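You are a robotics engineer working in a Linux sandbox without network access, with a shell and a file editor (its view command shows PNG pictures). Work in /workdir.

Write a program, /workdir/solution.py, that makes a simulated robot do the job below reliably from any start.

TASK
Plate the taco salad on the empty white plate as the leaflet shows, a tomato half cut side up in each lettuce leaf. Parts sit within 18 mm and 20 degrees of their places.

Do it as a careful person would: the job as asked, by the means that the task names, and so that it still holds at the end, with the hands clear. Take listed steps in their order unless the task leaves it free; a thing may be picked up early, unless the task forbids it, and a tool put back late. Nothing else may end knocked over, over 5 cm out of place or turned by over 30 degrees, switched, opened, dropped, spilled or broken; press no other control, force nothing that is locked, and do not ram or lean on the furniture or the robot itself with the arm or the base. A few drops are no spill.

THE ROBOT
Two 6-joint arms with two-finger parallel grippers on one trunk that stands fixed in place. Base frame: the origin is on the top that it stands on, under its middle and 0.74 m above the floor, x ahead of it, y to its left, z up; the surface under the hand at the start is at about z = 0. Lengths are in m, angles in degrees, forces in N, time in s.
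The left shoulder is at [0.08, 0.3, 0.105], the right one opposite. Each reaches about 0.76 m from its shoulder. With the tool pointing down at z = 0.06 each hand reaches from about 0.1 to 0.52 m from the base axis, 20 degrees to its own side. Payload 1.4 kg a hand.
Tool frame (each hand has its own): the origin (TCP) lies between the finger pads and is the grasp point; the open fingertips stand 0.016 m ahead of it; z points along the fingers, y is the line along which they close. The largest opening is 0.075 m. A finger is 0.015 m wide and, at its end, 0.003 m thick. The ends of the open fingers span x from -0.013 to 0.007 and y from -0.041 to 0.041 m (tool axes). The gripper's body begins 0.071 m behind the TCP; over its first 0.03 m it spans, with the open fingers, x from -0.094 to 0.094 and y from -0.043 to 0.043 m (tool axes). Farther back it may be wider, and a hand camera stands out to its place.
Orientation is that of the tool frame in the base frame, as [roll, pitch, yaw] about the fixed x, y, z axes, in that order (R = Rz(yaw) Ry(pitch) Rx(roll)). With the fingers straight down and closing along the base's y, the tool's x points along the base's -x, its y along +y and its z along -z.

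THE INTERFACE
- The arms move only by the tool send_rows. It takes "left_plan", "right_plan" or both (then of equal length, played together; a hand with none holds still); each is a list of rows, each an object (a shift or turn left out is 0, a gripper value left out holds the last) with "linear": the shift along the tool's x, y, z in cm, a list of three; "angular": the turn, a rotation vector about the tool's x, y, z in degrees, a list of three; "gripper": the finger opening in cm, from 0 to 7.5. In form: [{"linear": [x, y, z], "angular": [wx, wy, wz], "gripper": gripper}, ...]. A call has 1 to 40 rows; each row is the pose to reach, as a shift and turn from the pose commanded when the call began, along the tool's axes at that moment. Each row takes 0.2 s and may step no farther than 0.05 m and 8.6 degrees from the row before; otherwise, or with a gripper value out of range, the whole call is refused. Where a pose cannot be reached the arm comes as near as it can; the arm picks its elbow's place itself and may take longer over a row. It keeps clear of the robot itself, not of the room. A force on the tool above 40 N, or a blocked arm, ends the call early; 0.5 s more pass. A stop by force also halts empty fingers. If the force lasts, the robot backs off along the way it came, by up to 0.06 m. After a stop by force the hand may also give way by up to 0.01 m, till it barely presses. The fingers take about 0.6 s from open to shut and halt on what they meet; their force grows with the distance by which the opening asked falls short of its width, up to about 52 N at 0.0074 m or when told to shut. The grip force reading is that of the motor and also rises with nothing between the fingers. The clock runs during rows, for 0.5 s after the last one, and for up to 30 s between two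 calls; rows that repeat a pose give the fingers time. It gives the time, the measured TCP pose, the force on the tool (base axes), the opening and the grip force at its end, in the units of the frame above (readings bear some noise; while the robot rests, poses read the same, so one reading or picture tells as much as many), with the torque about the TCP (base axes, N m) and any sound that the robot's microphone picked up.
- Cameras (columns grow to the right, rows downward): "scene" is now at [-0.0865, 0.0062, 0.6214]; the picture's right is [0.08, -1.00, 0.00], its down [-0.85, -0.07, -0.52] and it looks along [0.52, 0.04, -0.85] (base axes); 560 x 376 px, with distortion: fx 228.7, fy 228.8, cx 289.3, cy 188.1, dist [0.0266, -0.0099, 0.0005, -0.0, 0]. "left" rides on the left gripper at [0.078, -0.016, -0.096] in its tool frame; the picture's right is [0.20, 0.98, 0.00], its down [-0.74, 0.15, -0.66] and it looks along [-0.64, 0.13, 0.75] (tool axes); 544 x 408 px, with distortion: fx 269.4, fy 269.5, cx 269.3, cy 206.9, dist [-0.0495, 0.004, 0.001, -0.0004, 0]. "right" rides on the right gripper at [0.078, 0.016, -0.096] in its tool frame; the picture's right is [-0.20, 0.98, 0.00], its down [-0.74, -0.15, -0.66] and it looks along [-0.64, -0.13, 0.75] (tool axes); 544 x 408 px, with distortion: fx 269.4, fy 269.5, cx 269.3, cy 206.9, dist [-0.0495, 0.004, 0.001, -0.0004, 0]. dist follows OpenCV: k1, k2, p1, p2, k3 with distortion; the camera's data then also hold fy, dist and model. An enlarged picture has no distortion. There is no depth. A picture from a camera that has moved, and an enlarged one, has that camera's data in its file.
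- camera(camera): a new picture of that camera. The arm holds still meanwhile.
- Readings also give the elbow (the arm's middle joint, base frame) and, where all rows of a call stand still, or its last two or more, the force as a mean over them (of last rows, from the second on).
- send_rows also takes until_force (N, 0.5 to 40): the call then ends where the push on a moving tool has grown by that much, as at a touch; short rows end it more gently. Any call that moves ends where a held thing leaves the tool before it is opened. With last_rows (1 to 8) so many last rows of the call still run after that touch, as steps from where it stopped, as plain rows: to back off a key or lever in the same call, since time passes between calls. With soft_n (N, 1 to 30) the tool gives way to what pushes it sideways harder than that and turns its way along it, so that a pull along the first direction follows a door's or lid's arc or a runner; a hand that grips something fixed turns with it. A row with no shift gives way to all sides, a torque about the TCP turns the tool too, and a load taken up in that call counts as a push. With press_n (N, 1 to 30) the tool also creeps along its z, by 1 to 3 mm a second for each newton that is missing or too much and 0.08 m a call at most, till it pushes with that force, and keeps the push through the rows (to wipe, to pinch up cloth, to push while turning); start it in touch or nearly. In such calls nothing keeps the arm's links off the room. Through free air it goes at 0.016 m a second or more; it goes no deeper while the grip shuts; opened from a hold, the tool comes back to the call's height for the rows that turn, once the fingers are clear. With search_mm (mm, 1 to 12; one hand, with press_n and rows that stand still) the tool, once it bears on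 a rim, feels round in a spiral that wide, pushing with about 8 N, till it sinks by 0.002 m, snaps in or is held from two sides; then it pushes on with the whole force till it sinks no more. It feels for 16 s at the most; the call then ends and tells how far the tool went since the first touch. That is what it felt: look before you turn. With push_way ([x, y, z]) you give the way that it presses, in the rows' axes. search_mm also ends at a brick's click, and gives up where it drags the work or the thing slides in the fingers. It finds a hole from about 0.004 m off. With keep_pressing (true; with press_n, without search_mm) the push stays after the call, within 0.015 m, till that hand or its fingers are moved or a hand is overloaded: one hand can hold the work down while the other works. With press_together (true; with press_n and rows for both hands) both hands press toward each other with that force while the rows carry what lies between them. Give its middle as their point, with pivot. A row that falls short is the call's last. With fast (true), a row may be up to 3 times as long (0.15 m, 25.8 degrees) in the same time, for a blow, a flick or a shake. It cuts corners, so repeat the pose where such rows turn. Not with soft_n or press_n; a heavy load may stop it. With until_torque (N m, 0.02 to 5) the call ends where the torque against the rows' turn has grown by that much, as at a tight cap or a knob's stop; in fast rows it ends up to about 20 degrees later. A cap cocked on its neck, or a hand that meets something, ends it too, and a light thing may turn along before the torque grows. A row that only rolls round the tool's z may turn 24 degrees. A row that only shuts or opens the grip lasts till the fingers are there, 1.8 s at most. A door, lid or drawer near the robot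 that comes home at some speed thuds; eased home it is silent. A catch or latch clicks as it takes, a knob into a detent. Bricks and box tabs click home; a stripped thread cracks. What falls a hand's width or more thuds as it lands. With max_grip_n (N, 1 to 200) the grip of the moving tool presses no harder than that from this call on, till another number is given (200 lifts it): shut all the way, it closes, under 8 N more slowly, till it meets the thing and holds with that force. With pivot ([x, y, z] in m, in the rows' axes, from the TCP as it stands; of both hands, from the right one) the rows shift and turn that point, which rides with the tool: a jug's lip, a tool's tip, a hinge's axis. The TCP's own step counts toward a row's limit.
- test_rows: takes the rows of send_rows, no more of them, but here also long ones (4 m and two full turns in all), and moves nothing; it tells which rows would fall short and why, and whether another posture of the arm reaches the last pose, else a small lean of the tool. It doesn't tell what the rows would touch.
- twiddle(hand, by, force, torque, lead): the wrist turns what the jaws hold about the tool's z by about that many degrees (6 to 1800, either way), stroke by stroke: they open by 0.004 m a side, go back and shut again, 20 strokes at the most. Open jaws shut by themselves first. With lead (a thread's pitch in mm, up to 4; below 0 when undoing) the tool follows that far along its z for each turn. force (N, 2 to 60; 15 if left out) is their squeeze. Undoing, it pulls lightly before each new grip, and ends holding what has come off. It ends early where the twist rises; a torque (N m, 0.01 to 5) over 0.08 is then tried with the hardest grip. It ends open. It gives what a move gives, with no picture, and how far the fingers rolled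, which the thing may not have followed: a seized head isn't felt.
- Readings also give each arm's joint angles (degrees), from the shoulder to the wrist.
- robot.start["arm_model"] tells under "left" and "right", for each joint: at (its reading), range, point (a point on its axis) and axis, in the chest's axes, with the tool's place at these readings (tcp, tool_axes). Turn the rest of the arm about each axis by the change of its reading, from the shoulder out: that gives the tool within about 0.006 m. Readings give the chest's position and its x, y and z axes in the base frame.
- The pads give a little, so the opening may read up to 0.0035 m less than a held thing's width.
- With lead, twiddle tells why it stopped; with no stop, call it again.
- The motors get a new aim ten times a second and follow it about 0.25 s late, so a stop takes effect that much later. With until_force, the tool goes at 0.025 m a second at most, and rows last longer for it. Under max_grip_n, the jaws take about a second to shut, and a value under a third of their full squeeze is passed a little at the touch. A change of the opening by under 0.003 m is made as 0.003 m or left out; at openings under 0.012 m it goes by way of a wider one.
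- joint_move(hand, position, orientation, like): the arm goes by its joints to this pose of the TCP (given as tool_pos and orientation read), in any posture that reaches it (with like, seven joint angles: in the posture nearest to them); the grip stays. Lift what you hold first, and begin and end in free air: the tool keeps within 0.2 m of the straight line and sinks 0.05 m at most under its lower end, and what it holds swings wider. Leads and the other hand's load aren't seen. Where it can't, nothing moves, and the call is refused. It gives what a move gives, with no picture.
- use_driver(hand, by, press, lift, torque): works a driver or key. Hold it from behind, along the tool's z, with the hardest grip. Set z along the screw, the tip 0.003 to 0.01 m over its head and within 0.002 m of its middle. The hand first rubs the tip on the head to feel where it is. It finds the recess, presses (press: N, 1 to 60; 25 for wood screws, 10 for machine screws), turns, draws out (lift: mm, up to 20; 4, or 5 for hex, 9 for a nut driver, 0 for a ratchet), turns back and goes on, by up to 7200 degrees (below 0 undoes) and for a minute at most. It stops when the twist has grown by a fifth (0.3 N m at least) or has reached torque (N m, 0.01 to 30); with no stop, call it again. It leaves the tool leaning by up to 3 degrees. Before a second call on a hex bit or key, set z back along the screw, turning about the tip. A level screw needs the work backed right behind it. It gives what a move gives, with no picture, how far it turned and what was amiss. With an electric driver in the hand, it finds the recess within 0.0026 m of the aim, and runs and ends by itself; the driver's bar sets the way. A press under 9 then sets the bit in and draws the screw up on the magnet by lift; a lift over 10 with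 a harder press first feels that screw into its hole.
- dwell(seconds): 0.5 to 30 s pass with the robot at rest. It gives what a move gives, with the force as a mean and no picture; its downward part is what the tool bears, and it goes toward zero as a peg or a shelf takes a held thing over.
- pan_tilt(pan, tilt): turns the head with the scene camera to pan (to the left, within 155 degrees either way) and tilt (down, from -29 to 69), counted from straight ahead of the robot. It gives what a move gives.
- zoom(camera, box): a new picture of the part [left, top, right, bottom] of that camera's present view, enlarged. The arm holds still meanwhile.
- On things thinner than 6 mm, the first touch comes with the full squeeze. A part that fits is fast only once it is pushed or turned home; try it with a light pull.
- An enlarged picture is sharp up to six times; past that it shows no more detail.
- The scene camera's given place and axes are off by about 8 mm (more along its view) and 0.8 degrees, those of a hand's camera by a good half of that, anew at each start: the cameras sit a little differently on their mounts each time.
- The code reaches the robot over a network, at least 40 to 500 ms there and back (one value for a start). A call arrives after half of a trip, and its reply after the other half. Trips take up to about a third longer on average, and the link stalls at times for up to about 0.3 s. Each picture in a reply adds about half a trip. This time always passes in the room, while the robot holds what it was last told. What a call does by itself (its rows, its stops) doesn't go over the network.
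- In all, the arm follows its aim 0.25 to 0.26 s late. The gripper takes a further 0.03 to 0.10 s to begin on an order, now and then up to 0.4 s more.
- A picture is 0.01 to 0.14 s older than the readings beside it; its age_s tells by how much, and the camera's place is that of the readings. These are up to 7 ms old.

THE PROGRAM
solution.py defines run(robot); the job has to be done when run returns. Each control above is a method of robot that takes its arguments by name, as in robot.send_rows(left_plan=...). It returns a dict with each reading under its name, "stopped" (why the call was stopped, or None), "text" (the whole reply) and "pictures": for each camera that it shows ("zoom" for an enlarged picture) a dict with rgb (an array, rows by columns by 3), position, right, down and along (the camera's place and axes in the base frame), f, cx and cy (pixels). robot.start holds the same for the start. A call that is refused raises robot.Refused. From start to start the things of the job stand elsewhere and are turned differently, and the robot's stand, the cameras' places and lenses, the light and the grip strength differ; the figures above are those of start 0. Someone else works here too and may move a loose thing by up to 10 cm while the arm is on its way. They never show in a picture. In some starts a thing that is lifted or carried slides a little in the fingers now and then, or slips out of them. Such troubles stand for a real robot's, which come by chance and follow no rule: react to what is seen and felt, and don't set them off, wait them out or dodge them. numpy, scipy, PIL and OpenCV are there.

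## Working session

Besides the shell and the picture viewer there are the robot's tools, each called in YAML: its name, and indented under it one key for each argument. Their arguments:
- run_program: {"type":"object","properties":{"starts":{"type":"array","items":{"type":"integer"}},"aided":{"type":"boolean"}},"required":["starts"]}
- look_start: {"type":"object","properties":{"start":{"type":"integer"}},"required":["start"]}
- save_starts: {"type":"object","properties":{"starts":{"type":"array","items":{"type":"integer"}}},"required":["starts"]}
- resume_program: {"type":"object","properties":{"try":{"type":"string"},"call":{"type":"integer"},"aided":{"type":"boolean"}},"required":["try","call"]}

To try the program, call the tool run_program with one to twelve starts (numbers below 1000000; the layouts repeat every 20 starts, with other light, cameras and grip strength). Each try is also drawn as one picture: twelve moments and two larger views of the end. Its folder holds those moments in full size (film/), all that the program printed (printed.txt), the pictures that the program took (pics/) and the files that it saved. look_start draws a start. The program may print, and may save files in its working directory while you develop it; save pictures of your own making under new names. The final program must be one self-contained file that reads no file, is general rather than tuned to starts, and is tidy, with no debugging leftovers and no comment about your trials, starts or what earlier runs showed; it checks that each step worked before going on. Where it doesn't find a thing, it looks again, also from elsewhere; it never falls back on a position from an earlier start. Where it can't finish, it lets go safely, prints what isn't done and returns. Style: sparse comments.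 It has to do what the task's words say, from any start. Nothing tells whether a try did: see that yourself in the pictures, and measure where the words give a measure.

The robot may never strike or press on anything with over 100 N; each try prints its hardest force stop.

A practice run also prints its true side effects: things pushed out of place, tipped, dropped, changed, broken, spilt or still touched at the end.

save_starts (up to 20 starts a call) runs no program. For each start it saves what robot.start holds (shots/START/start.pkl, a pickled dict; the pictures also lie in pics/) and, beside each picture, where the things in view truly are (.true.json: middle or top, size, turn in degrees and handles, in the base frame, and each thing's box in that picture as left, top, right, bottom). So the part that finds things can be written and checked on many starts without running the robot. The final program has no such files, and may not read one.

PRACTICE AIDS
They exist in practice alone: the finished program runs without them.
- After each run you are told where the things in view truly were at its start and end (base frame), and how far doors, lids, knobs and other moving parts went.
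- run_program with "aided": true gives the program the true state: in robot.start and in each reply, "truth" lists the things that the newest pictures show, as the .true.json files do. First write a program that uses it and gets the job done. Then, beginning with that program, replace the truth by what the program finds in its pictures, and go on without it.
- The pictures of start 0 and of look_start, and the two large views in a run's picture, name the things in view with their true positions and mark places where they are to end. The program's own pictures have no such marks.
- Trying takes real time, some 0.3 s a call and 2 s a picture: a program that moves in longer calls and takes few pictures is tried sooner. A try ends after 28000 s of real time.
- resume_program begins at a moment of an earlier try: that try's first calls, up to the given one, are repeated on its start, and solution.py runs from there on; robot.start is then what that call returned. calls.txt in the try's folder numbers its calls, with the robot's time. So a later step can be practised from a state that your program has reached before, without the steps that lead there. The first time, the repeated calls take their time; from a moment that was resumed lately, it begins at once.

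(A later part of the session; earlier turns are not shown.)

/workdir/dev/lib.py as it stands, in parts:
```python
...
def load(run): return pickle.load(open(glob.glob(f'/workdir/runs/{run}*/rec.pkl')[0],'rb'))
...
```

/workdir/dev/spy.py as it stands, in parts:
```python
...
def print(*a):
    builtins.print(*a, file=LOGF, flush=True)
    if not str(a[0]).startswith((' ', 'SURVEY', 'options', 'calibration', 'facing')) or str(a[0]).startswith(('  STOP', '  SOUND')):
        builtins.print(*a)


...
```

View /workdir/runs/046_start7/film.png

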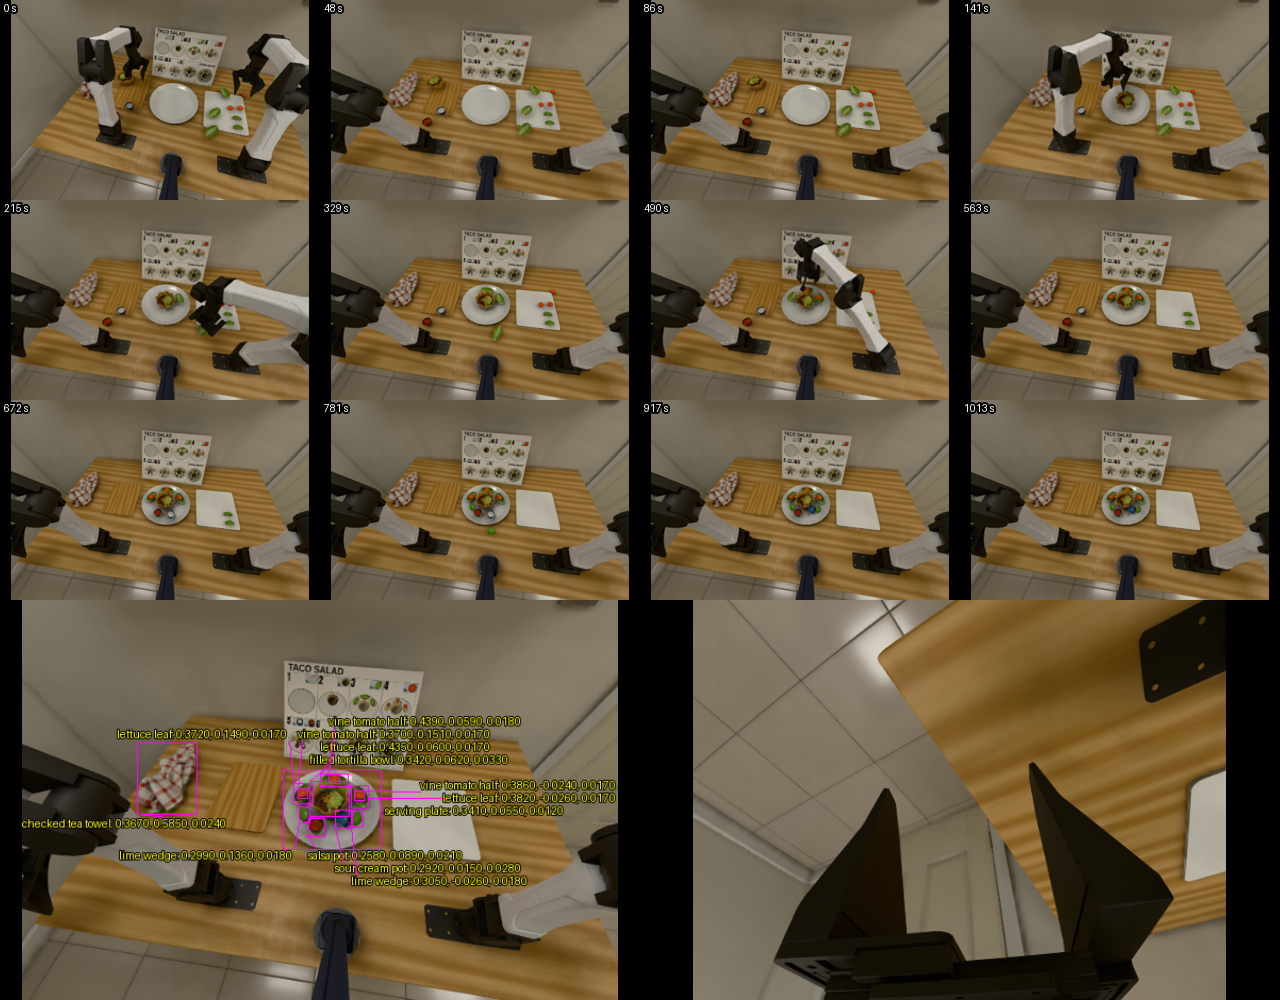

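```bash
cd /workdir; sed -n 125,175p runs/046_start7/log.txt | sed -e 's/  */ /g' -e 's/\[ /[/g' | cut -c1-170; cd dev; cat t_calls.py; python t_calls.py 046_start7 130 150; python t_calls.py 046_start7 366 390
```

```text
 rim [59, 59] 59 [-0. 0.6 0.6]
 put (2.06 1.00) [-2. -0.9 0. ] yaw 0 tilt 0 | err [-6.8 -11.1 0. ] yaw -7 ttilt 0 z 0.018
 lost sour cream [256.9 9.1 21.4] (2.05 1.00)
SURVEY 399 10 ['sour cream'] worst leaf 0.63 bow5/5 lea2/4 lea6/6 lea4/6 tom2/2 tom2/3 tom4/3 sal1/2 lim3/6 lim3/5
options []
 lost sour cream [279.2 -10.3 20.9] (1.77 1.00)
SURVEY 447 10 ['sour cream'] worst leaf 0.63 bow5/5 lea2/5 lea6/5 lea5/6 tom2/2 tom2/3 tom4/3 sal1/1 lim3/5 lim3/4
options []
 lost sour cream [278.7 -12.3 21. ] (1.85 1.00)
SURVEY 495 10 ['sour cream'] worst leaf 0.6 bow5/5 lea2/5 lea6/5 lea5/6 tom2/2 tom2/3 tom3/3 sal1/1 lim3/5 lim3/5
Not done: sour cream at -156 degrees
FINAL tries {('sour cream', -156): 5.0} cpu 51
SCORE bow7/-6 lea6/3 lea10/1 lea8/2 tom8t11 tom13 tom12 sou34t88 sal3 lim4/3 lim3/7
from rep import *
r=Run(sys.argv[1]); lo,hi=map(int,sys.argv[2:4]); t0=0
for i,(n,k,rep) in enumerate(r.calls):
    if n=='send_rows':
        for a in r.arms:
            if a.side+'_plan' in k:
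                rows=k[a.side+'_plan']; P=a.aim@pose(rot(np.radians(rows[-1]['angular'])),np.array(rows[-1]['linear'])/100)
                a.take(rep); a.aim=a.read if rep['stopped'] else P
                if lo<=i+1<=hi: print(i+1,a.side[0],len(rows),f"{rep['time']-t0:.1f}s",'tool',a.tool[:3,3]*1e3,'off',(a.read-a.aim)[:3,3]*1e3,'g',round(rows[-1].get('gripper',-1)*10),f'{a.width*1e3:.1f}/{a.squeeze}','F',rep[a.side+'_contact_force'],'STOP' if rep['stopped'] else '')
        t0=rep['time']
134 r 5 10.0s tool [ 457.5 -263.4   32.3] off [1.2 0.5 2.2] g -10 69.0/0.0 F [3.1, -0.9, 0.5] 
135 r 1 2.4s tool [ 456.9 -265.3   32.5] off [ 0.7 -1.5  2.3] g 0 42.9/8.2 F [1.3, 0.3, 0.1] 
136 r 22 5.4s tool [158.  -28.1  65.6] off [ 1.3 -0.8  0.5] g -10 39.6/6.6 F [-0.4, -1.3, -0.3] 
139 r 3 4.0s tool [155.4 -28.   65.7] off [-0.2  0.9 -0. ] g -10 39.6/6.7 F [-0.3, 1.7, -1.2] 
140 r 4 2.0s tool [155.5 -28.3  43.8] off [-0.1  0.6  1.9] g -10 39.6/6.4 F [-1.9, -2.8, -0.5] 
142 r 4 3.4s tool [155.4 -28.   30.7] off [-0.7  1.4  4.8] g -10 39.6/6.0 F [-0.2, 1.3, 3.9] 
143 r 3 1.7s tool [155.8 -28.   30.4] off [-0.4  2.3  7.5] g -10 39.6/6.4 F [-0.5, 1.9, 7.0] 
144 r 1 1.4s tool [154.9 -31.3  25.1] off [-1.2 -1.   2. ] g 49 48.6/0.0 F [0.3, -0.3, 0.9] 
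145 r 6 2.3s tool [158.6 -34.   72.8] off [-0.8 -0.3 -2. ] g -10 48.6/0.1 F [0.4, -0.4, -1.5] 
146 r 3 1.7s tool [157.9 -34.8  95.5] off [-0.7 -0.8 -2.4] g 75 74.4/0.1 F [0.5, -0.4, -1.1] 
149 r 27 8.9s tool [ -36.1 -564.8  151.6] off [-0.2 -1.7  1.7] g 75 74.4/0.0 F [-0.3, -3.2, 0.8] 
368 l 5 5.1s tool [164.3  -1.5  62.5] off [-0.2  1.2  0.8] g 64 63.0/0.0 F [0.3, 4.2, -0.8] 
369 l 4 1.9s tool [165.5  -0.5  45.5] off [-1.1 -0.6  3.5] g -10 63.0/0.1 F [-0.3, 0.9, 0.8] 
371 l 5 3.5s tool [169.7   1.6  23.6] off [-0.1 -1.9  4.8] g -10 63.0/0.0 F [-0.2, -3.0, 2.6] 
372 l 1 2.7s tool [170.4   0.8  22.6] off [ 0.6 -2.7  3.8] g 0 42.6/3.4 F [-1.2, -0.3, 1.5] 
373 l 12 3.5s tool [304.7 -24.8  62.3] off [-0.7 -0.7  3.4] g -10 42.3/2.8 F [-1.5, 0.9, -0.5] 
376 l 3 4.1s tool [306.2 -25.4  64.5] off [-0.1 -0.1  2.1] g -10 42.3/2.3 F [-0.8, 0.3, 0.1] 
377 l 3 1.6s tool [308.5 -28.4  56.5] off [ 2.2 -3.  10.8] g -10 42.6/4.0 F [0.2, -1.8, 4.2] 
379 l 6 3.8s tool [306.7 -31.   37. ] off [ 2.8 -8.7 16. ] g -10 42.6/4.6 F [-0.3, -0.1, 1.0] 
380 l 4 1.8s tool [304.3 -25.9  26.9] off [ 0.7 -7.7 10.1] g -10 42.3/2.7 F [0.7, -2.9, 4.0] 
381 l 1 1.4s tool [306.6 -27.   27.3] off [ 3.  -8.7 10.4] g 51 51.3/0.0 F [-0.3, -1.6, 4.5] 
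382 l 6 2.3s tool [305.3 -23.8  73.5] off [-0.4  2.  -3.7] g -10 51.3/0.0 F [-0.3, 0.0, -1.0] 
383 l 3 1.6s tool [305.8 -23.1  98.1] off [ 0.4  0.7 -0.4] g 75 75.0/0.1 F [-2.2, 3.3, -2.0] 
386 l 27 8.9s tool [-35.7 562.4 150.1] off [-0.9 -0.5  0.1] g 75 75.0/0.1 F [-0.5, -1.6, -1.0] 
```

```bash
cd /workdir/dev; cat mkresume.py; cat probes/pos.py; cat rep.py; python t_calls.py 046_start12 44 62
```

```text
"""usage: mkresume.py RUN probe.py [prefix] -> solution.py that restores RUN's calibration and calls probe(cook)"""
import pickle,glob,sys,base64,zlib,os
os.system('/workdir/build.sh')
d=glob.glob(f'/workdir/runs/{sys.argv[1]}')[0]
st,calls,parts,seat,white,leaflet,facing,arms=pickle.load(open(d+'/calls.pkl','rb'))
for p in st['pictures'].values(): p['rgb']=p['rgb']*0
blob=base64.b64encode(zlib.compress(pickle.dumps((st,parts[-1][1],seat,white,leaflet,facing,arms))))
src=open('/workdir/solution.py').read()
src+=f'''
BLOB={blob!r}
{sys.argv[3] if len(sys.argv)>3 else ''}
def run(robot):
    import base64,zlib
    st,plate,seat,white,leaflet,facing,arms=pickle.loads(zlib.decompress(base64.b64decode(BLOB)))
    robot=Spy(robot); robot.start=st
    cook=Cook(robot); atexit.register(final,cook)
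    now=robot.dwell(seconds=0.5)
    for a,c in zip(cook.arms,arms):
        a.offsets,a.seat,a.white=c; a.take(now); a.aim=a.read
    t=cook.table; cook.head.seat,cook.head.white,t.leaflet,t.facing,t.plate=seat,white,leaflet,facing,plate
    cook.prepare=lambda:None
    probe(cook)
    final(cook)
'''+open(sys.argv[2]).read()
open('/workdir/solution.py','w').write(src)
def run(robot):
    s = robot.start
    side = min(('left', 'right'), key=lambda k: s[k + '_tool_pos'][2])
    def g(mm, **k):
        return robot.send_rows(**{side + '_plan': [{'gripper': max(mm, 0) / 10}]}, **k)
    def show(r): return f"{r[side + '_gripper_width']*1e3:.1f}/{r[side + '_grasp_force']}"
    g(14, max_grip_n=LIMIT)
    for mm in ASKED:
        out, times = [], []
        for rep in range(COUNT):
            t = g(mm + BACK)['time']; r = g(mm); out.append(show(r)); times.append(r['time'] - t)
        print(mm, ' '.join(out), 'time %.1f %.1f' % (min(times), max(times)))
    g(24)
from t_views import *
class Run:
    def __init__(s,name):
        s.dir=sorted(glob.glob(f'/workdir/runs/{name}*'))[0]
        s.start,s.calls,s.parts,s.seat,s.white,s.leaflet,s.facing,arms=pickle.load(open(s.dir+'/calls.pkl','rb'))
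        s.arms=[Arm(FakeRobot(s.start),side) for side in('left','right')]
        for a,c in zip(s.arms,arms): a.offsets,a.seat,a.white=c
    def head(s,n):
        """view of call n (1-based)"""
        full=[View(c[2]['pictures']['scene']) for c in s.calls[:n] if c[0]=='camera' and c[1]['camera']=='scene'][-1]
        v=View(list(s.calls[n-1][2]['pictures'].values())[0],s.white); v.T=full.given@s.seat@inv(full.given)@v.given; return v
    def survey(s,k):
        n,plate,parts=s.parts[k]; i=n
        while s.calls[i-1][0]=='zoom': i-=1
        return [s.head(j) for j in range(i,n+1)],plate,[Part(*p) for p in parts]
def overlay(v,parts,mask=None,k=1.5):
    im=cv2.resize(np.ascontiguousarray(v.rgb),None,fx=k,fy=k,interpolation=cv2.INTER_CUBIC)
    if mask is not None: cv2.drawContours(im,cv2.findContours(cv2.resize(mask.astype(np.uint8),None,fx=k,fy=k,interpolation=cv2.INTER_NEAREST),cv2.RETR_LIST,cv2.CHAIN_APPROX_NONE)[0],-1,(255,255,0),1)
    for p in parts: cv2.polylines(im,[cv2.convexHull(np.clip((v.project(p.points)+.5)*k,-5000,5000).astype(np.int32))],True,(255,0,255),1)
    return im
49 l 17 24.5s tool [444.6 305.1 133.2] off [-2.   0.4  1.4] g -10 75.0/0.2 F [-2.7, 1.0, -1.7] 
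52 l 6 4.1s tool [467.  301.2 109.5] off [-1.3  0.8  1.3] g 27 27.2/0.0 F [-1.6, 1.2, -1.1] 
53 l 4 1.6s tool [466.2 303.8  90.6] off [ 0.1 -0.8  1.8] g -10 27.2/0.0 F [-0.3, 0.0, -0.4] 
55 l 5 3.2s tool [463.5 309.1  68.3] off [-0.2 -0.4  0.7] g -10 27.2/0.0 F [-4.0, -0.5, -1.3] 
56 l 1 2.2s tool [463.8 309.1  67.8] off [ 0.1 -0.4  0.2] g 0 3.7/53.8 F [-1.7, -1.6, 1.6] 
57 l 28 6.4s tool [392.6  26.9  88.2] off [ 2.3  2.1 -3.6] g -10 3.7/11.7 F [-2.8, 2.1, -3.4] 
60 l 4 3.7s tool [381.4  20.5  83.2] off [ 2.5  1.3 -5.1] g -10 3.7/11.8 F [-3.7, 2.7, -3.5] 
61 l 3 1.4s tool [381.2  20.4  69.7] off [ 2.3  1.2 -3.4] g -10 3.7/11.6 F [-1.7, 1.1, -2.6] 
```

```bash
cd /workdir/dev; cat > t_grips.py <<'EOF'
import pickle, glob, sys, os, numpy as np
rows=[]
for f in sorted(glob.glob('/workdir/runs/*/calls.pkl')):
    run=f.split('/')[-2]
    try: calls=pickle.load(open(f,'rb'))[1]
    except Exception as e: continue
    calls=[(n,k,{a:b for a,b in r.items() if a not in('pictures','truth')}) for n,k,r in calls]
    for i,(n,k,r) in enumerate(calls):
        if n=='send_rows' and 'max_grip_n' in k and i>0:
            side='left' if 'left_plan' in k else 'right'
            p=k[side+'_plan']
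            if len(p)!=1 or p[0].get('gripper')!=0: continue
            prev=[c for c in calls[:i] if 'time' in c[2] and side+'_gripper_width' in c[2]]
            nxt=[c for c in calls[i+1:] if c[0]=='send_rows']
            if not prev or not nxt: continue
            prev=prev[-1][2]; nx=nxt[0]
            opened=any('gripper' in q for q in nx[1].get(side+'_plan',[{}]))
            rows.append((run,i+1,side[0],k['max_grip_n'],prev[side+'_gripper_width']*1e3,r['time']-prev['time'],r[side+'_gripper_width']*1e3,r[side+'_grasp_force'],nx[2][side+'_gripper_width']*1e3,nx[2][side+'_grasp_force'],opened))
pickle.dump(rows,open('/tmp/grips.pkl','wb'))
print(len(rows))
EOF
python t_grips.py; python - <<'EOF'
import pickle,numpy as np
R=[r for r in pickle.load(open('/tmp/grips.pkl','rb')) if not r[-1]]
from collections import Counter
print(Counter(r[3] for r in R))
S=[r for r in R if r[3]<=4 and r[6]>20]
print(len(S), 'force hist', np.histogram([r[7] for r in S],[0,3,5,7,9,12,20,60])[0])
for r in S:
    if r[7]>6.5 or (r[6]-r[8]>1 and r[8]>5) or r[9]>6.5: print(r[0],r[1],r[2],r[3],'%.1f %.1fs %.1f/%.1f -> %.1f/%.1f'%r[4:10])
print('bowl')
for r in R:
    if 1<r[6]<12: print(r[0],r[1],r[2],r[3],'%.1f %.1fs %.1f/%.1f -> %.1f/%.1f'%r[4:10])
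EOF
```

```text
215
Counter({2.5: 70, 4: 51, 3: 28, 12: 23, 7: 18, 8: 12})
149 force hist [41 57 31 12  5  2  1]
010_start0 61 r 4 68.0 2.7s 43.7/3.3 -> 40.5/6.9
010_start0 128 r 4 67.8 2.8s 43.7/3.6 -> 42.6/4.8
010_start0 150 r 4 52.5 2.6s 27.3/7.0 -> 27.3/6.8
010_start0 172 r 4 42.0 2.0s 27.7/6.6 -> 27.7/7.3
010_start0 228 r 4 52.7 2.7s 27.3/12.0 -> 27.3/4.8
010_start0 304 r 4 54.0 3.0s 27.5/6.6 -> 27.5/5.8
010_start0 608 l 4 38.0 1.5s 27.5/11.2 -> 27.3/6.3
011_start0 116 l 4 68.9 2.8s 41.8/8.1 -> 41.6/8.3
011_start0 138 r 4 54.0 2.7s 28.6/15.3 -> 27.7/5.8
012_start1 251 r 4 63.0 2.2s 39.6/11.9 -> 40.4/6.9
012_start1 288 l 4 63.0 2.4s 40.2/7.2 -> 40.2/6.8
012_start14 104 l 4 69.0 2.7s 41.8/8.3 -> 41.8/6.8
012_start14 149 l 4 61.5 2.8s 41.2/21.2 -> 39.4/7.2
012_start7 62 r 4 68.1 2.9s 41.7/8.2 -> 41.7/7.9
012_start7 124 r 4 69.0 2.9s 42.0/9.4 -> 40.8/6.9
012_start7 197 r 4 54.0 3.0s 27.9/6.6 -> 27.9/7.6
012_start7 238 r 4 52.5 3.0s 27.6/7.9 -> 27.6/7.3
012_start7 258 r 4 53.7 2.8s 28.2/5.9 -> 28.2/7.1
012_start7 278 r 4 54.0 2.9s 27.9/7.7 -> 27.9/7.9
012_start7 361 r 4 63.0 2.7s 41.7/3.5 -> 40.2/6.7
044_start14 202 r 2.5 53.9 2.8s 27.3/6.8 -> 27.3/6.6
044_start6 302 l 2.5 52.8 2.2s 27.3/6.7 -> 27.3/6.6
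044_start7 156 r 2.5 66.0 2.9s 42.6/7.1 -> 40.8/6.5
046_start12 213 r 2.5 53.7 2.6s 27.5/11.8 -> 26.5/5.0
046_start13 172 l 2.5 68.8 2.4s 42.5/10.2 -> 42.2/6.4
046_start13 224 l 2.5 68.1 2.3s 43.7/1.9 -> 27.0/0.1
046_start13 310 r 2.5 54.0 2.3s 27.8/7.1 -> 27.4/5.5
046_start17 243 r 2.5 53.8 2.8s 28.1/4.5 -> 15.6/0.0
046_start17 339 r 3 64.7 2.6s 41.0/6.1 -> 40.6/6.7
046_start17 366 l 3 64.4 2.6s 41.0/6.9 -> 41.0/6.2
046_start34 246 r 2.5 51.2 2.4s 27.6/7.0 -> 27.6/6.2
046_start7 135 r 2.5 69.0 2.4s 42.9/8.2 -> 39.6/6.6
046_start7 162 l 2.5 69.3 3.0s 39.0/7.8 -> 39.0/6.6
bowl
010_start0 39 l 12 27.3 2.4s 4.4/14.4 -> 4.2/13.3
011_start0 50 l 12 27.5 2.3s 4.6/14.4 -> 4.2/12.3
012_start1 41 l 12 27.2 2.8s 5.6/11.3 -> 4.6/9.0
012_start14 58 l 12 27.3 2.5s 4.1/19.3 -> 4.1/19.2
012_start14 81 l 12 26.7 3.1s 4.6/11.4 -> 4.3/10.8
012_start7 41 l 12 27.0 2.4s 4.2/18.3 -> 4.2/17.6
042_start1 16 l 12 27.0 2.0s 8.4/28.7 -> 7.4/23.0
042_start1 30 l 12 26.6 2.2s 7.2/35.5 -> 6.4/31.6
042_start1 44 l 12 26.8 2.2s 6.2/31.6 -> 6.2/10.4
042_start1 85 l 12 27.0 2.2s 3.2/17.3 -> 2.4/13.3
044_start14 41 l 12 27.3 2.7s 4.6/10.9 -> 4.6/11.8
044_start6 47 l 12 26.5 2.5s 4.2/12.7 -> 3.9/12.1
044_start7 41 l 12 27.0 2.5s 4.2/18.8 -> 4.2/18.1
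046_start12 56 l 12 27.2 2.2s 3.7/53.8 -> 3.7/11.7
046_start13 58 l 12 27.4 2.1s 4.4/13.0 -> 4.4/12.1
046_start17 50 l 12 27.3 2.4s 4.3/16.3 -> 4.3/15.6
046_start19 51 l 12 27.1 2.7s 4.6/12.1 -> 4.3/10.1
046_start34 58 l 12 27.2 2.7s 4.0/20.3 -> 4.0/20.2
046_start7 51 l 12 27.0 2.5s 4.2/20.2 -> 4.2/19.8
```

```bash
cd /workdir; cat dev/probes/poll.py dev/probes/lim.py; for r in runs/01[3-9]* runs/02* runs/03* runs/04[0-3]* runs/045*; do echo "$r $(wc -l < $r/printed.txt) $(grep -c . $r/calls.txt) $(grep -o '^[A-Z]* *=.*' $r/solution.py | grep -v 'DEG\|UP\|DOWN\|RAIL\|BODY\|RIM\|POT\|SHAPES\|BLOB\|LIPS\|MARKS\|LIMITS\|WAYS\|RANDOM\|STOCK\|SEEDS\|TIP\|TILES\|STEPS\|CIRCLE\|FAC\|PERIOD\|FOOT\|WIDTH\|SQUEEZE\|LEAN\|NEVER\|GRASPS\|VIEWS\|LOGF\|VERB\|TRUE\|KIND\|OUTL\|SHEET\|FLOOR\|BOARD' | tr '\n' ' ' | cut -c1-100)"; done
```

```text
def run(robot):
    s = robot.start
    side = min(('left', 'right'), key=lambda k: s[k + '_tool_pos'][2])
    def g(mm, dz=0.0, n=1, **k):
        return robot.send_rows(**{side + '_plan': [{'gripper': max(mm, 0) / 10, 'linear': [0, 0, dz]}] * n}, **k)
    def show(r, t): return f"{r['time']-t:.1f}:{r[side + '_gripper_width']*1e3:.1f}/{r[side + '_grasp_force']:.0f}"
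    sign = 1
    for rep in range(14):
        t = g(14 + rep)['time']
        sign = -sign
        out = [show(g(0, 0.06 * sign, 1 + rep % 3, max_grip_n=LIMIT), t)]
        for _ in range(3):
            out.append(show(robot.dwell(seconds=0.5), t))
        print(' '.join(out))
    g(25)
def run(robot):
    s = robot.start
    side = min(('left', 'right'), key=lambda k: s[k + '_tool_pos'][2])
    def g(mm, **k):
        return robot.send_rows(**{side + '_plan': [{'gripper': max(mm, 0) / 10}]}, **k)
    def show(r): return f"{r[side + '_gripper_width']*1e3:.1f}/{r[side + '_grasp_force']}"
    out, times = [], []
    for rep in range(COUNT):
        t = g(OPEN + rep % 7 * 0.9)['time']; r = g(0, max_grip_n=LIMIT); out.append(show(r)); times.append(r['time'] - t)
        if r[side + '_gripper_width'] < GONE: break
    print(len(out), ' '.join(out), 'time', min(times), max(times))
    g(OPEN + 6)
runs/013_start0 4 9 
runs/014_start14 27 308 
runs/015_start14 22 150 
runs/016_start14 5 227 
runs/017_start14 13 359 
runs/018_start14 11 245 
runs/019_start14 14 374 
runs/020_start14 9 107 
runs/021_start1 9 197 
runs/022_start1 9 260 
runs/023_start1 9 300 
runs/024_start1 1 199 
runs/025_start1 6 318 
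runs/026_start14 1 253 
runs/027_start14 1 189 
runs/028_start14 1 118 
runs/029_start14 1 118 
runs/030_start14 1 60 
runs/031_start14 1 86 
runs/032_start14 7 171 
runs/033_start14 7 171 
runs/034_start14 1 139 
runs/035_start14 1 139 
runs/036_start14 35 108 
runs/037_start14 0 66 
runs/038_start14 0 77 
runs/039_start14 14 128 LIMIT=12 
runs/040_start14 0 72 
runs/041_start14 0 82 
runs/042_start1 13 178 HOLDS = {'bowl': (0.005, 12, 0), 'leaf': (0.046, 4, 12), 'lime': (0.042, 4, 8), 'tomato': (0.031, 4,
runs/043_start14 6 1058 HOLDS = {'bowl': (0.005, 12, 0), 'leaf': (0.046, 4, 12), 'lime': (0.042, 4, 8), 'tomato': (0.031, 4,
runs/045_start7 12 183 
```

```bash
cd /workdir/runs; for r in 026 027 028 029 030 031 032 033 034 035 037 038 040 041; do echo "== $r $(tail -c 300 ${r}_*/solution.py | grep -i 'LIMIT\|ASKED' | tail -1 | cut -c1-100) $(head -c 300 ${r}_*/solution.py | head -2 | tr '\n' ' ' | cut -c1-100)"; cut -c1-420 ${r}_*/printed.txt | head -7; done; cat 039*/printed.txt | head -8
```

```text
== 026         t = g(OPEN + rep % 7 * 0.9)['time']; r = g(0, max_grip_n=LIMIT); out.append(show(r)); times. COUNT,OPEN,LIMIT,GONE=100,54,1,0.0402 def run(robot): 
52 44.1/2.6 45.2/0.9 43.8/3.3 44.1/2.7 43.5/2.1 42.6/5.8 43.8/2.0 44.1/1.3 42.9/4.3 43.2/2.3 43.8/2.5 43.2/3.1 43.8/1.7 44.1/1.3 44.1/1.0 43.5/2.2 43.2/2.6 42.9/3.3 42.6/3.4 43.2/3.5 44.4/1.1 44.7/0.9 44.7/1.0 43.2/3.0 43.8/2.9 40.9/13.9 42.3/8.1 43.8/0.9 42.3/3.1 42.6/2.7 42.9/1.8 41.8/5.2 42.3/2.6 43.5/0.7 42.0/3.0 41.8/4.1 42.3/2.9 42.6/2.3 41.2/7.6 43.2/0.3 42.6/1.7 41.5/4.2 41.8/2.8 42.3/2.1 40.3/20.3 41.8/2.4 4
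== 027         t = g(OPEN + rep % 7 * 0.9)['time']; r = g(0, max_grip_n=LIMIT); out.append(show(r)); times. COUNT,OPEN,LIMIT,GONE=100,54,2.5,0.0402 def run(robot): 
20 44.1/2.6 42.9/4.4 43.8/2.9 44.1/2.6 43.2/4.0 43.2/4.0 43.8/2.7 44.1/2.8 43.2/4.2 43.8/2.7 44.1/2.7 44.4/2.0 43.5/4.5 43.8/2.7 41.8/18.6 43.5/1.3 42.6/9.5 40.6/7.0 42.3/1.9 40.0/8.9 time 1.6999999999999886 2.6000000000000227
== 028         t = g(OPEN + rep % 7 * 0.9)['time']; r = g(0, max_grip_n=LIMIT); out.append(show(r)); times. COUNT,OPEN,LIMIT,GONE=30,22,10,0.001 def run(robot): 
30 4.6/11.3 4.1/12.1 3.8/20.6 3.5/12.0 3.5/12.5 3.5/12.4 3.5/12.0 3.8/8.4 3.5/13.3 3.5/12.0 3.5/9.6 3.5/13.1 3.5/12.9 3.5/10.0 3.2/13.2 3.2/12.3 3.2/12.4 3.2/12.7 3.2/13.4 3.2/12.5 3.5/10.7 3.5/10.9 3.2/13.5 3.2/11.9 3.2/12.5 2.9/12.6 3.2/12.2 2.9/54.4 2.9/18.5 3.2/12.7 time 1.799999999999983 3.0
== 029         t = g(OPEN + rep % 7 * 0.9)['time']; r = g(0, max_grip_n=LIMIT); out.append(show(r)); times. COUNT,OPEN,LIMIT,GONE=30,22,6,0.001 def run(robot): 
30 4.9/6.8 4.6/7.0 3.8/7.3 4.1/7.1 3.5/7.4 3.5/8.2 3.5/7.7 3.5/8.2 3.5/8.0 3.2/8.4 3.2/7.2 3.2/8.4 3.2/7.7 3.2/7.8 3.2/8.9 2.9/7.9 3.2/8.1 2.6/54.6 2.9/9.3 2.9/7.7 2.9/8.1 2.9/9.0 2.9/9.1 3.2/8.1 2.9/8.5 2.9/8.8 2.9/8.8 2.9/8.3 2.6/55.5 2.9/8.0 time 2.0999999999999943 3.200000000000017
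== 030         t = g(OPEN + rep % 7 * 0.9)['time']; r = g(0, max_grip_n=LIMIT); out.append(show(r)); times. COUNT,OPEN,LIMIT,GONE=1,22,200,0.001 def run(robot): 
1 4.1/54.8 time 1.2999999999999972 1.2999999999999972
== 031         t = g(OPEN + rep % 7 * 0.9)['time']; r = g(0, max_grip_n=LIMIT); out.append(show(r)); times. COUNT,OPEN,LIMIT,GONE=14,22,6,0.001 def run(robot): 
14 4.9/6.8 4.6/7.0 3.8/7.3 4.1/7.1 3.5/7.4 3.5/8.2 3.5/7.7 3.5/8.2 3.5/8.0 3.2/8.4 3.2/7.2 3.2/8.4 3.2/7.7 3.2/7.8 time 2.5 3.0
== 032     for mm in ASKED: COUNT,BACK,LIMIT,ASKED=8,4,200,(5.2,4.6,4.0,3.4,2.8,2.2,1.6) def run(robot): 
5.2 5.5/4.6 5.8/0.1 5.5/3.2 5.2/1.3 5.5/1.5 5.8/0.1 5.5/0.2 5.2/5.2 time 1.3 1.7
4.6 5.2/4.4 4.9/6.3 4.9/6.2 4.9/6.1 4.6/0.3 4.9/5.2 4.9/6.2 4.6/4.1 time 1.3 2.4
4.0 4.3/4.2 4.3/5.8 4.3/6.0 4.6/5.2 4.3/7.2 4.6/5.1 4.3/4.6 4.3/6.1 time 1.3 2.0
3.4 3.8/54.6 4.1/0.1 3.5/54.4 4.3/0.0 3.8/3.4 3.8/4.3 3.8/3.2 3.8/3.7 time 1.3 1.9
2.8 3.8/6.4 3.5/9.5 2.9/55.3 3.5/5.9 3.2/6.6 3.5/4.7 2.6/54.6 3.2/8.4 time 1.2 2.0
2.2 3.5/6.9 2.9/5.4 3.2/9.6 3.2/9.0 3.2/6.8 3.2/6.5 3.2/7.9 3.2/7.1 time 1.2 2.3
1.6 3.2/10.2 3.2/10.2 3.2/13.4 3.2/12.4 3.2/11.2 3.2/10.0 3.2/10.4 3.2/10.5 time 1.3 1.9
== 033     for mm in ASKED: COUNT,BACK,LIMIT,ASKED=8,4,12,(5.2,4.6,4.0,3.4,2.8,2.2,1.6) def run(robot): 
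5.2 4.9/3.4 5.2/5.0 5.2/5.5 5.2/5.4 4.9/5.6 4.9/5.8 4.9/5.8 4.9/5.7 time 1.1 1.6
4.6 4.9/1.1 4.9/3.6 4.9/2.5 5.5/0.1 4.9/1.9 4.9/2.8 4.9/1.8 5.2/1.5 time 1.6 1.9
4.0 4.1/4.8 3.2/54.7 4.6/0.0 4.6/0.1 3.8/3.4 4.9/0.1 4.6/0.1 4.6/0.1 time 1.5 1.8
3.4 3.5/6.4 3.8/6.0 3.8/5.7 3.8/6.3 3.8/4.8 3.5/6.4 3.5/6.3 3.5/5.9 time 1.5 1.6
2.8 2.9/54.6 3.2/7.1 3.8/0.5 3.5/4.0 2.9/28.5 3.2/7.6 3.2/7.9 3.8/0.3 time 1.1 1.7
2.2 3.5/6.1 3.2/8.6 3.2/8.0 3.2/8.4 3.2/8.2 3.2/7.9 3.2/8.1 3.2/7.2 time 1.6 2.0
1.6 3.2/13.5 3.2/12.9 3.2/12.8 3.2/12.4 3.2/12.2 3.2/13.4 3.2/12.2 3.2/12.7 time 1.5 1.8
== 034     for mm in ASKED: COUNT,BACK,LIMIT,ASKED=40,7,200,(1.8,) def run(robot): 
1.8 4.3/21.1 3.5/15.4 3.5/12.3 3.2/11.6 3.2/10.9 3.5/11.6 3.5/10.1 3.5/9.6 3.5/10.6 3.5/10.4 3.5/10.6 3.5/9.1 3.5/9.2 3.5/8.6 3.2/12.5 3.2/12.2 3.2/11.9 3.5/11.5 3.5/10.8 3.5/10.5 3.5/10.7 3.5/11.2 3.5/10.8 3.5/10.1 3.5/10.6 3.5/10.6 3.5/9.9 3.5/9.4 3.5/9.4 3.5/9.7 3.5/9.6 3.5/9.5 3.5/9.3 3.5/9.0 3.5/9.2 3.5/9.3 3.5/9.0 3.2/12.8 3.2/13.3 3.2/12.4 time 1.0 2.2
== 035     for mm in ASKED: COUNT,BACK,LIMIT,ASKED=40,7,12,(1.6,) def run(robot): 
1.6 3.8/11.5 3.8/11.8 4.1/8.5 3.2/11.1 3.5/10.6 3.8/7.8 3.5/11.9 3.5/10.6 3.8/8.6 3.2/12.8 3.5/12.4 3.5/9.4 3.5/9.3 3.8/9.2 3.2/12.6 3.5/12.9 3.5/11.2 3.5/10.3 3.5/8.1 3.2/12.1 3.2/12.5 3.2/11.8 3.2/11.7 3.2/12.1 3.2/11.8 3.5/11.3 3.2/11.8 3.5/11.9 3.5/11.9 3.5/10.8 3.5/10.4 3.5/10.6 3.5/9.7 3.5/9.4 3.5/8.5 3.5/8.3 3.5/8.0 3.5/8.3 3.5/7.7 3.5/8.4 time 1.1 2.0
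== 037  def run(robot):     pass 
== 038  def run(robot):     pass 
== 040  def run(robot):     pass 
== 041  def run(robot):     pass 
2.0:4.6/12 3.3:4.6/12 4.7:4.6/12 6.0:4.6/12
2.2:4.6/12 3.5:4.6/12 4.9:4.6/12 6.3:4.6/12
2.3:4.1/12 3.6:4.1/12 5.0:4.1/11 6.4:4.1/12
2.7:3.5/11 4.0:3.5/11 5.4:3.5/12 6.9:3.5/11
2.6:3.2/13 4.0:3.2/13 5.3:3.2/13 6.6:3.2/13
2.2:3.5/11 3.6:3.5/12 5.0:3.5/11 6.4:3.5/12
2.4:3.5/12 3.8:3.5/12 5.1:3.5/13 6.5:3.5/13
2.1:3.8/10 3.4:3.5/10 4.8:3.5/10 6.1:3.5/10
```

```bash
cd /workdir/dev; python - <<'EOF'
import pickle
c=pickle.load(open('/workdir/runs/046_start7/calls.pkl','rb'))[1]
seen=set()
for n,k,r in c:
    if n not in seen: seen.add(n); print(n,[a for a in r if 'right' not in a])
c=pickle.load(open('/workdir/runs/046_start34/calls.pkl','rb'))[1]
for n,k,r in c:
    if n not in seen: seen.add(n); print(n,[a for a in r if 'right' not in a])
print([t for t in c[-1][2]['truth'] if 'bowl' in t['name']])
EOF
sed -n 133,138p ../runs/046_start7/calls.txt | cut -c1-150
cat > /workdir/solution.py <<'EOF'
def run(robot):
    s = robot.start
    side = 'right'
    t0 = s['time']
    def show(r): return f"{r['time']-t0:.2f}:{r[side + '_gripper_width']*1e3:.1f}/{r[side + '_grasp_force']}"
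    out = [show(s)]
    for _ in range(8):
        out.append(show(robot.dwell(seconds=0.5)))
    print(' '.join(out))
EOF
```

```text
send_rows ['stopped', 'time', 'left_tool_pos', 'left_orientation', 'left_contact_force', 'left_torque', 'left_gripper_width', 'left_grasp_force', 'left_joint angles', 'left_elbow', "left joints allow a turn about the tool's z of", 'chest position', 'chest axes', 'head pan, tilt', 'truth', 'pictures']
pan_tilt ['stopped', 'time', 'left_tool_pos', 'left_orientation', 'left_contact_force', 'left_torque', 'left_gripper_width', 'left_grasp_force', 'left_joint angles', 'left_elbow', 'chest position', 'chest axes', 'head pan, tilt', 'truth', 'pictures']
camera ['stopped', 'taken', 'truth', 'pictures']
dwell ['stopped', 'time', 'left_tool_pos', 'left_orientation', 'left_contact_force', 'left_mean force', 'left_torque', 'left_gripper_width', 'left_grasp_force', 'left_joint angles', 'left_elbow', 'chest position', 'chest axes', 'head pan, tilt', 'truth', 'pictures']
zoom ['stopped', '4.27 times; it has an f, cx and cy of its own', 'truth', 'pictures']
test_rows ['stopped', 'every row is in reach', 'truth', 'pictures']
[{'name': 'filled tortilla bowl', 'centre': [0.392, 0.112, 0.033], 'size': [0.118, 0.118, 0.054], 'yaw': -134.0, 'tilt': 0, 'foot_top_z': [0.006, 0.06]}]
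133 292.8 s dwell
134 295.1 s send_rows
135 297.5 s send_rows
136 302.9 s send_rows
137 304.4 s dwell
138 305.0 s camera
```

resume_program:
  try: "046_start7"
  call: 135
  aided: true

```text
start 7: the program ran to its end; ended at 310 s after 8 calls; force stops 0; side effects: taco leaf2 broken; taco leaf2 is still touched; picture: runs/047_start7/film.png
truly, at the start (base frame, m): serving plate middle [0.341, 0.055, 0.012], turned -85.0 degrees; filled tortilla bowl middle [0.444, 0.404, 0.034], turned 55.0 degrees; salsa pot middle [0.171, 0.352, 0.015], turned -179.0 degrees; sour cream pot middle [0.246, 0.298, 0.022], turned 31.0 degrees; lettuce leaf middle [0.201, -0.167, 0.014], turned 138.0 degrees; vine tomato half middle [0.488, -0.364, 0.008], turned 77.0 degrees; lettuce leaf middle [0.312, -0.183, 0.018], turned 140.0 degrees; vine tomato half middle [0.378, -0.326, 0.015], turned 93.0 degrees; lettuce leaf middle [0.474, -0.245, 0.018], turned -156.0 degrees; vine tomato half middle [0.367, -0.273, 0.015], turned -90.0 degrees; lime wedge middle [0.313, -0.303, 0.019], turned -90.0 degrees; lime wedge middle [0.258, -0.303, 0.019], turned -84.0 degrees; prep board middle [0.36, 0.329, 0.004], turned -91.0 degrees; prep board middle [0.351, -0.243, 0.004], turned -90.0 degrees; checked tea towel middle [0.367, 0.585, 0.024], its own corners [[0.404, 0.534, 0.001], [0.246, 0.602, 0.001], [0.293, 0.518, 0.001], [0.553, 0.649, 0.001]], 17% lying open; plating leaflet middle [0.627, 0.04, 0.133], turned -93.0 degrees
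truly, at the end (base frame, m): serving plate middle [0.341, 0.055, 0.012], turned -85.0 degrees; filled tortilla bowl middle [0.34, 0.058, 0.033], turned -90.0 degrees; salsa pot middle [0.171, 0.352, 0.015], turned -179.0 degrees; sour cream pot middle [0.246, 0.298, 0.022], turned 31.0 degrees; lettuce leaf middle [0.433, 0.06, 0.017], turned 92.0 degrees; vine tomato half middle [0.488, -0.364, 0.008], turned 77.0 degrees; lettuce leaf middle [0.379, -0.026, 0.017], turned 24.0 degrees; vine tomato half middle [0.378, -0.326, 0.015], turned 93.0 degrees; lettuce leaf middle [0.473, -0.244, 0.018], turned -156.0 degrees; vine tomato half middle [0.367, -0.273, 0.015], turned -90.0 degrees; lime wedge middle [0.313, -0.303, 0.019], turned -90.0 degrees; lime wedge middle [0.258, -0.303, 0.019], turned -84.0 degrees; prep board middle [0.351, -0.243, 0.004], turned -90.0 degrees; plating leaflet middle [0.627, 0.04, 0.133], turned -93.0 degrees; checked tea towel middle [0.367, 0.585, 0.024], its own corners [[0.404, 0.534, 0.001], [0.246, 0.602, 0.001], [0.293, 0.518, 0.001], [0.553, 0.649, 0.001]], 17% lying open
0.00:42.9/9.1 1.50:39.0/14.2 3.10:39.6/6.3 4.70:39.6/5.8 6.30:39.6/6.4 7.90:39.6/6.0 9.40:39.6/6.2 11.00:39.6/6.5 12.60:39.6/6.1
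```

```bash
cd /workdir/runs; for r in 014 015 016 017 018 019 020 021 022 023 024 025; do echo "== $r $(wc -l < ${r}_*/solution.py 2>/dev/null || true)"; done 2>/dev/null | head -0; for r in 016 019 020 023 024 025; do echo "== $r"; tail -n 22 ${r}_*/solution.py | grep -v "s = robot\|side = \|def g\|return robot\|def show\|def run" | cut -c1-190; cut -c1-330 ${r}_*/printed.txt | head -14; done
```

```text
== 016
        r = robot.send_rows(left_plan=[{'gripper': mm / 10}], **k)
        return r
    t = robot.start['time']
    for rep in range(3):
        out = []
        for mm in (46, 45, 44, 43, 42.5, 42, 41.5, 41):
            r = g(mm, max_grip_n=4); out.append(show(mm, r)); t0 = r['time']
            r = g(50); out.append(show('o', r))
        print(' '.join(out), r['time'] - t0)
    out = []
    for rep in range(10):
        r = g(42, max_grip_n=4); out.append(show(42, r))
        r = robot.dwell(seconds=1); out.append(show('d', r))
        r = g(62)
    print(' '.join(out))
    r = robot.camera(camera='left')
    print([t for t in r['truth'] if 'leaf' in t['name']])
46:46.4/0.0 o:49.6/0.0 45:43.2/3.4 o:50.2/0.1 44:43.8/2.7 o:49.9/0.0 43:43.5/3.2 o:50.5/0.1 42.5:43.8/9.9 o:49.9/0.0 42:43.5/3.2 o:49.6/0.2 41.5:43.5/3.3 o:50.5/0.0 41:43.8/2.6 o:49.9/0.1 1.2000000000000455
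46:45.8/0.0 o:49.9/0.0 45:44.1/1.9 o:50.2/0.0 44:42.6/5.5 o:49.6/0.1 43:42.3/12.2 o:49.9/0.1 42.5:42.9/0.0 o:49.9/0.0 42:40.9/0.1 o:49.9/0.0 41.5:40.0/0.6 o:49.9/0.0 41:40.3/0.1 o:50.2/0.1 1.3000000000000114
46:46.1/0.0 o:50.2/0.0 45:46.1/0.1 o:50.2/0.1 44:44.1/0.1 o:50.2/0.0 43:41.2/0.0 o:50.2/0.0 42.5:41.2/0.0 o:50.2/0.1 42:41.5/0.0 o:49.6/0.0 41.5:42.6/0.1 o:49.6/0.0 41:40.6/0.1 o:49.6/0.0 1.3000000000000114
42:40.6/0.0 d:40.6/0.0 42:40.6/0.0 d:40.6/0.1 42:40.6/0.0 d:40.6/0.0 42:40.6/0.1 d:40.6/0.0 42:40.6/0.1 d:40.6/0.0 42:40.6/0.1 d:40.6/0.0 42:40.6/0.0 d:40.6/0.0 42:40.9/0.1 d:40.9/0.0 42:40.9/0.1 d:40.9/0.0 42:42.9/0.0 d:42.9/0.1
[{'name': 'lettuce leaf', 'centre': [0.445, 0.2, 0.017], 'size': [0.085, 0.046, 0.021], 'yaw': 111.0, 'tilt': 0, 'foot_top_z': [0.006, 0.027]}, {'name': 'lettuce leaf', 'centre': [0.193, -0.089, 0.018], 'size': [0.085, 0.046, 0.021], 'yaw': 135.0, 'tilt': 0, 'foot_top_z': [0.007, 0.028]}, {'name': 'lettuce leaf', 'centre': [0.31
== 019
    g(55, max_grip_n=200)
    for mm in (46, 45.2, 44.8, 44.2, 43.7, 43.2, 42.8, 42.4, 42, 41.5, 41, 40.5, 40, 39):
        out = []
        for rep in range(8):
            g(max(mm + 3.5, 47.5)); out.append(show(mm, g(mm)))
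        print(mm, ' '.join(out))
    g(55)
46 45.5/0.5 45.8/0.1 45.8/0.6 45.8/0.1 45.8/0.1 45.8/0.1 45.8/0.0 45.8/0.0
45.2 45.2/1.4 45.2/0.7 45.2/0.5 45.5/0.8 45.5/0.4 45.5/0.2 45.8/0.4 46.4/0.1
44.8 44.7/1.2 44.9/1.2 43.2/4.0 43.2/3.7 43.2/4.1 44.7/1.8 44.7/1.2 44.9/1.2
44.2 44.4/1.8 42.9/5.3 44.4/1.8 43.2/4.9 44.4/1.8 43.2/4.7 44.4/1.7 43.2/4.1
43.7 43.2/4.0 43.8/2.9 42.6/6.1 44.1/2.7 43.2/4.4 42.9/5.0 42.9/5.6 42.9/5.6
43.2 43.5/3.4 42.6/6.2 43.5/4.3 43.2/5.3 43.8/3.7 43.5/3.8 42.9/4.9 43.5/3.2
42.8 43.5/3.9 43.2/4.5 43.2/5.2 42.9/6.8 43.5/3.9 43.5/5.0 43.2/5.0 43.2/4.8
42.4 42.9/5.1 42.9/5.6 42.9/5.4 42.9/5.0 42.9/5.4 42.9/5.0 42.9/5.8 42.9/5.3
42 42.9/5.5 42.9/5.9 42.9/5.9 42.9/4.9 42.9/5.9 42.9/5.6 42.9/5.5 42.9/5.8
41.5 42.3/7.8 42.6/6.9 42.6/6.1 42.0/5.9 41.8/4.8 41.8/5.6 41.8/6.5 41.5/7.1
41 41.2/7.6 41.2/7.6 41.2/7.9 41.5/7.9 41.5/7.6 40.6/0.1 40.6/0.0 40.6/0.1
40.5 40.6/0.0 40.6/0.0 40.6/0.0 40.6/0.0 40.6/0.0 40.6/0.0 40.6/0.0 40.6/0.0
40 39.4/0.1 39.4/0.1 39.4/0.0 39.4/0.1 39.4/0.2 39.4/0.0 39.4/0.0 39.4/0.0
39 38.6/0.6 38.9/1.2 38.9/0.3 38.9/0.9 38.9/0.2 39.1/0.4 39.1/0.1 39.1/0.1
== 020
    w = s[side + '_gripper_width'] * 1e3
    first = 8.5 if w < 35 else 31.5 if w < 57 else 46.5
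    g(w, max_grip_n=200)
    print(side, w)
    for k in range(8):
        mm = first - 1.2 * k
        out = []
        for rep in range(3):
            g(mm + 3.6); out.append(show(mm, g(mm)))
        print(round(mm, 1), ' '.join(out))
    g(w)
left 27.3
8.5 8.4/0.1 8.7/0.0 8.7/0.2
7.3 7.5/0.6 6.7/0.2 7.5/0.0
6.1 5.8/0.0 5.8/0.3 7.0/0.0
4.9 5.8/0.1 5.2/6.4 5.2/3.6
3.7 4.1/53.7 4.3/4.7 4.3/7.7
2.5 3.8/11.4 3.8/53.7 3.8/13.0
1.3 2.9/54.7 2.6/54.9 2.3/54.8
0.1 2.3/55.1 2.3/55.2 2.3/55.0
== 023
    w = s[side + '_gripper_width'] * 1e3
    first = 8.5 if w < 35 else 31.5 if w < 57 else 46.5
    g(w, max_grip_n=200)
    print(side, w)
    for k in range(8):
        mm = first - 1.2 * k
        out = []
        for rep in range(3):
            g(mm + 3.6); out.append(show(mm, g(mm)))
        print(round(mm, 1), ' '.join(out))
    g(w)
right 63.0
46.5 47.0/0.1 47.0/0.1 47.0/0.0
45.3 45.0/0.1 45.0/0.1 45.0/0.0
44.1 44.0/0.1 44.0/0.1 44.0/0.1
42.9 43.0/0.0 43.0/0.1 43.0/0.1
41.7 42.0/0.5 42.0/0.9 42.0/0.7
40.5 40.8/4.8 40.0/8.6 40.8/4.5
39.3 40.2/7.6 40.4/6.1 40.4/5.9
38.1 39.6/11.9 39.6/10.9 39.6/11.2
== 024
    out = []
    for rep in range(25):
        g(42); r = g(0, max_grip_n=2); out.append(show(r))
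        if r[side + '_gripper_width'] < 0.024: break
    print(' '.join(out))
    g(54)
    r = robot.zoom(camera=side, box=[150, 100, 400, 350])
29.2/1.9 28.2/5.9 28.4/4.5 29.6/1.2 27.6/9.8 28.2/4.6 27.0/20.2 27.4/5.2 27.4/5.7 27.4/5.2 27.4/4.9 27.4/5.5 27.2/5.3 27.2/5.9 27.2/4.9 27.2/6.0 27.2/5.0 27.8/3.2 27.2/6.0 27.6/3.7 27.2/5.5 27.2/5.6 27.2/4.9 27.2/5.9 27.2/5.7
== 025
    g(42, max_grip_n=200)
    for mm in (29.6, 29.1, 28.6, 28.1, 27.6, 27.1):
        out = []
        for rep in range(14):
            g(mm + 3.6); r = g(mm); out.append(show(r))
        print(mm, ' '.join(out))
    g(54)
    r = robot.zoom(camera=side, box=[150, 100, 400, 350])
29.6 30.0/0.5 30.0/0.4 30.0/0.4 29.4/0.9 29.6/1.2 29.6/0.8 29.8/0.1 29.8/0.8 30.0/0.3 30.0/1.2 30.0/0.4 30.0/0.1 28.0/5.8 28.0/5.0
29.1 29.4/1.0 27.8/6.5 29.2/2.1 29.4/1.6 27.8/6.3 29.2/1.7 29.4/1.6 27.8/6.3 29.2/1.0 29.4/0.6 27.8/6.4 29.2/2.4 29.4/1.3 27.8/6.7
28.6 27.8/6.4 27.6/7.5 29.0/1.8 27.8/6.6 27.6/6.9 28.6/0.1 28.6/0.1 28.6/0.0 28.6/0.0 28.6/0.0 28.6/0.1 28.6/0.0 28.6/0.1 28.6/0.0
28.1 28.6/0.0 28.6/0.2 28.6/0.0 28.6/0.0 28.6/0.2 28.6/0.0 28.6/0.0 28.6/0.1 28.6/0.0 28.6/0.1 28.6/0.1 28.6/0.1 28.6/0.0 28.6/0.1
27.6 27.6/0.0 27.6/0.1 27.6/0.1 27.6/0.0 27.6/0.0 27.6/0.0 27.6/0.1 27.6/0.0 27.6/0.1 27.6/0.0 27.6/0.1 27.6/0.0 27.6/0.2 27.6/0.0
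27.1 27.6/0.2 27.6/0.1 27.6/0.1 27.6/0.2 27.6/0.0 27.6/0.0 27.6/0.1 27.6/0.0 27.6/0.1 27.6/0.0 27.6/0.0 27.6/0.1 27.6/0.0 27.6/0.0
```

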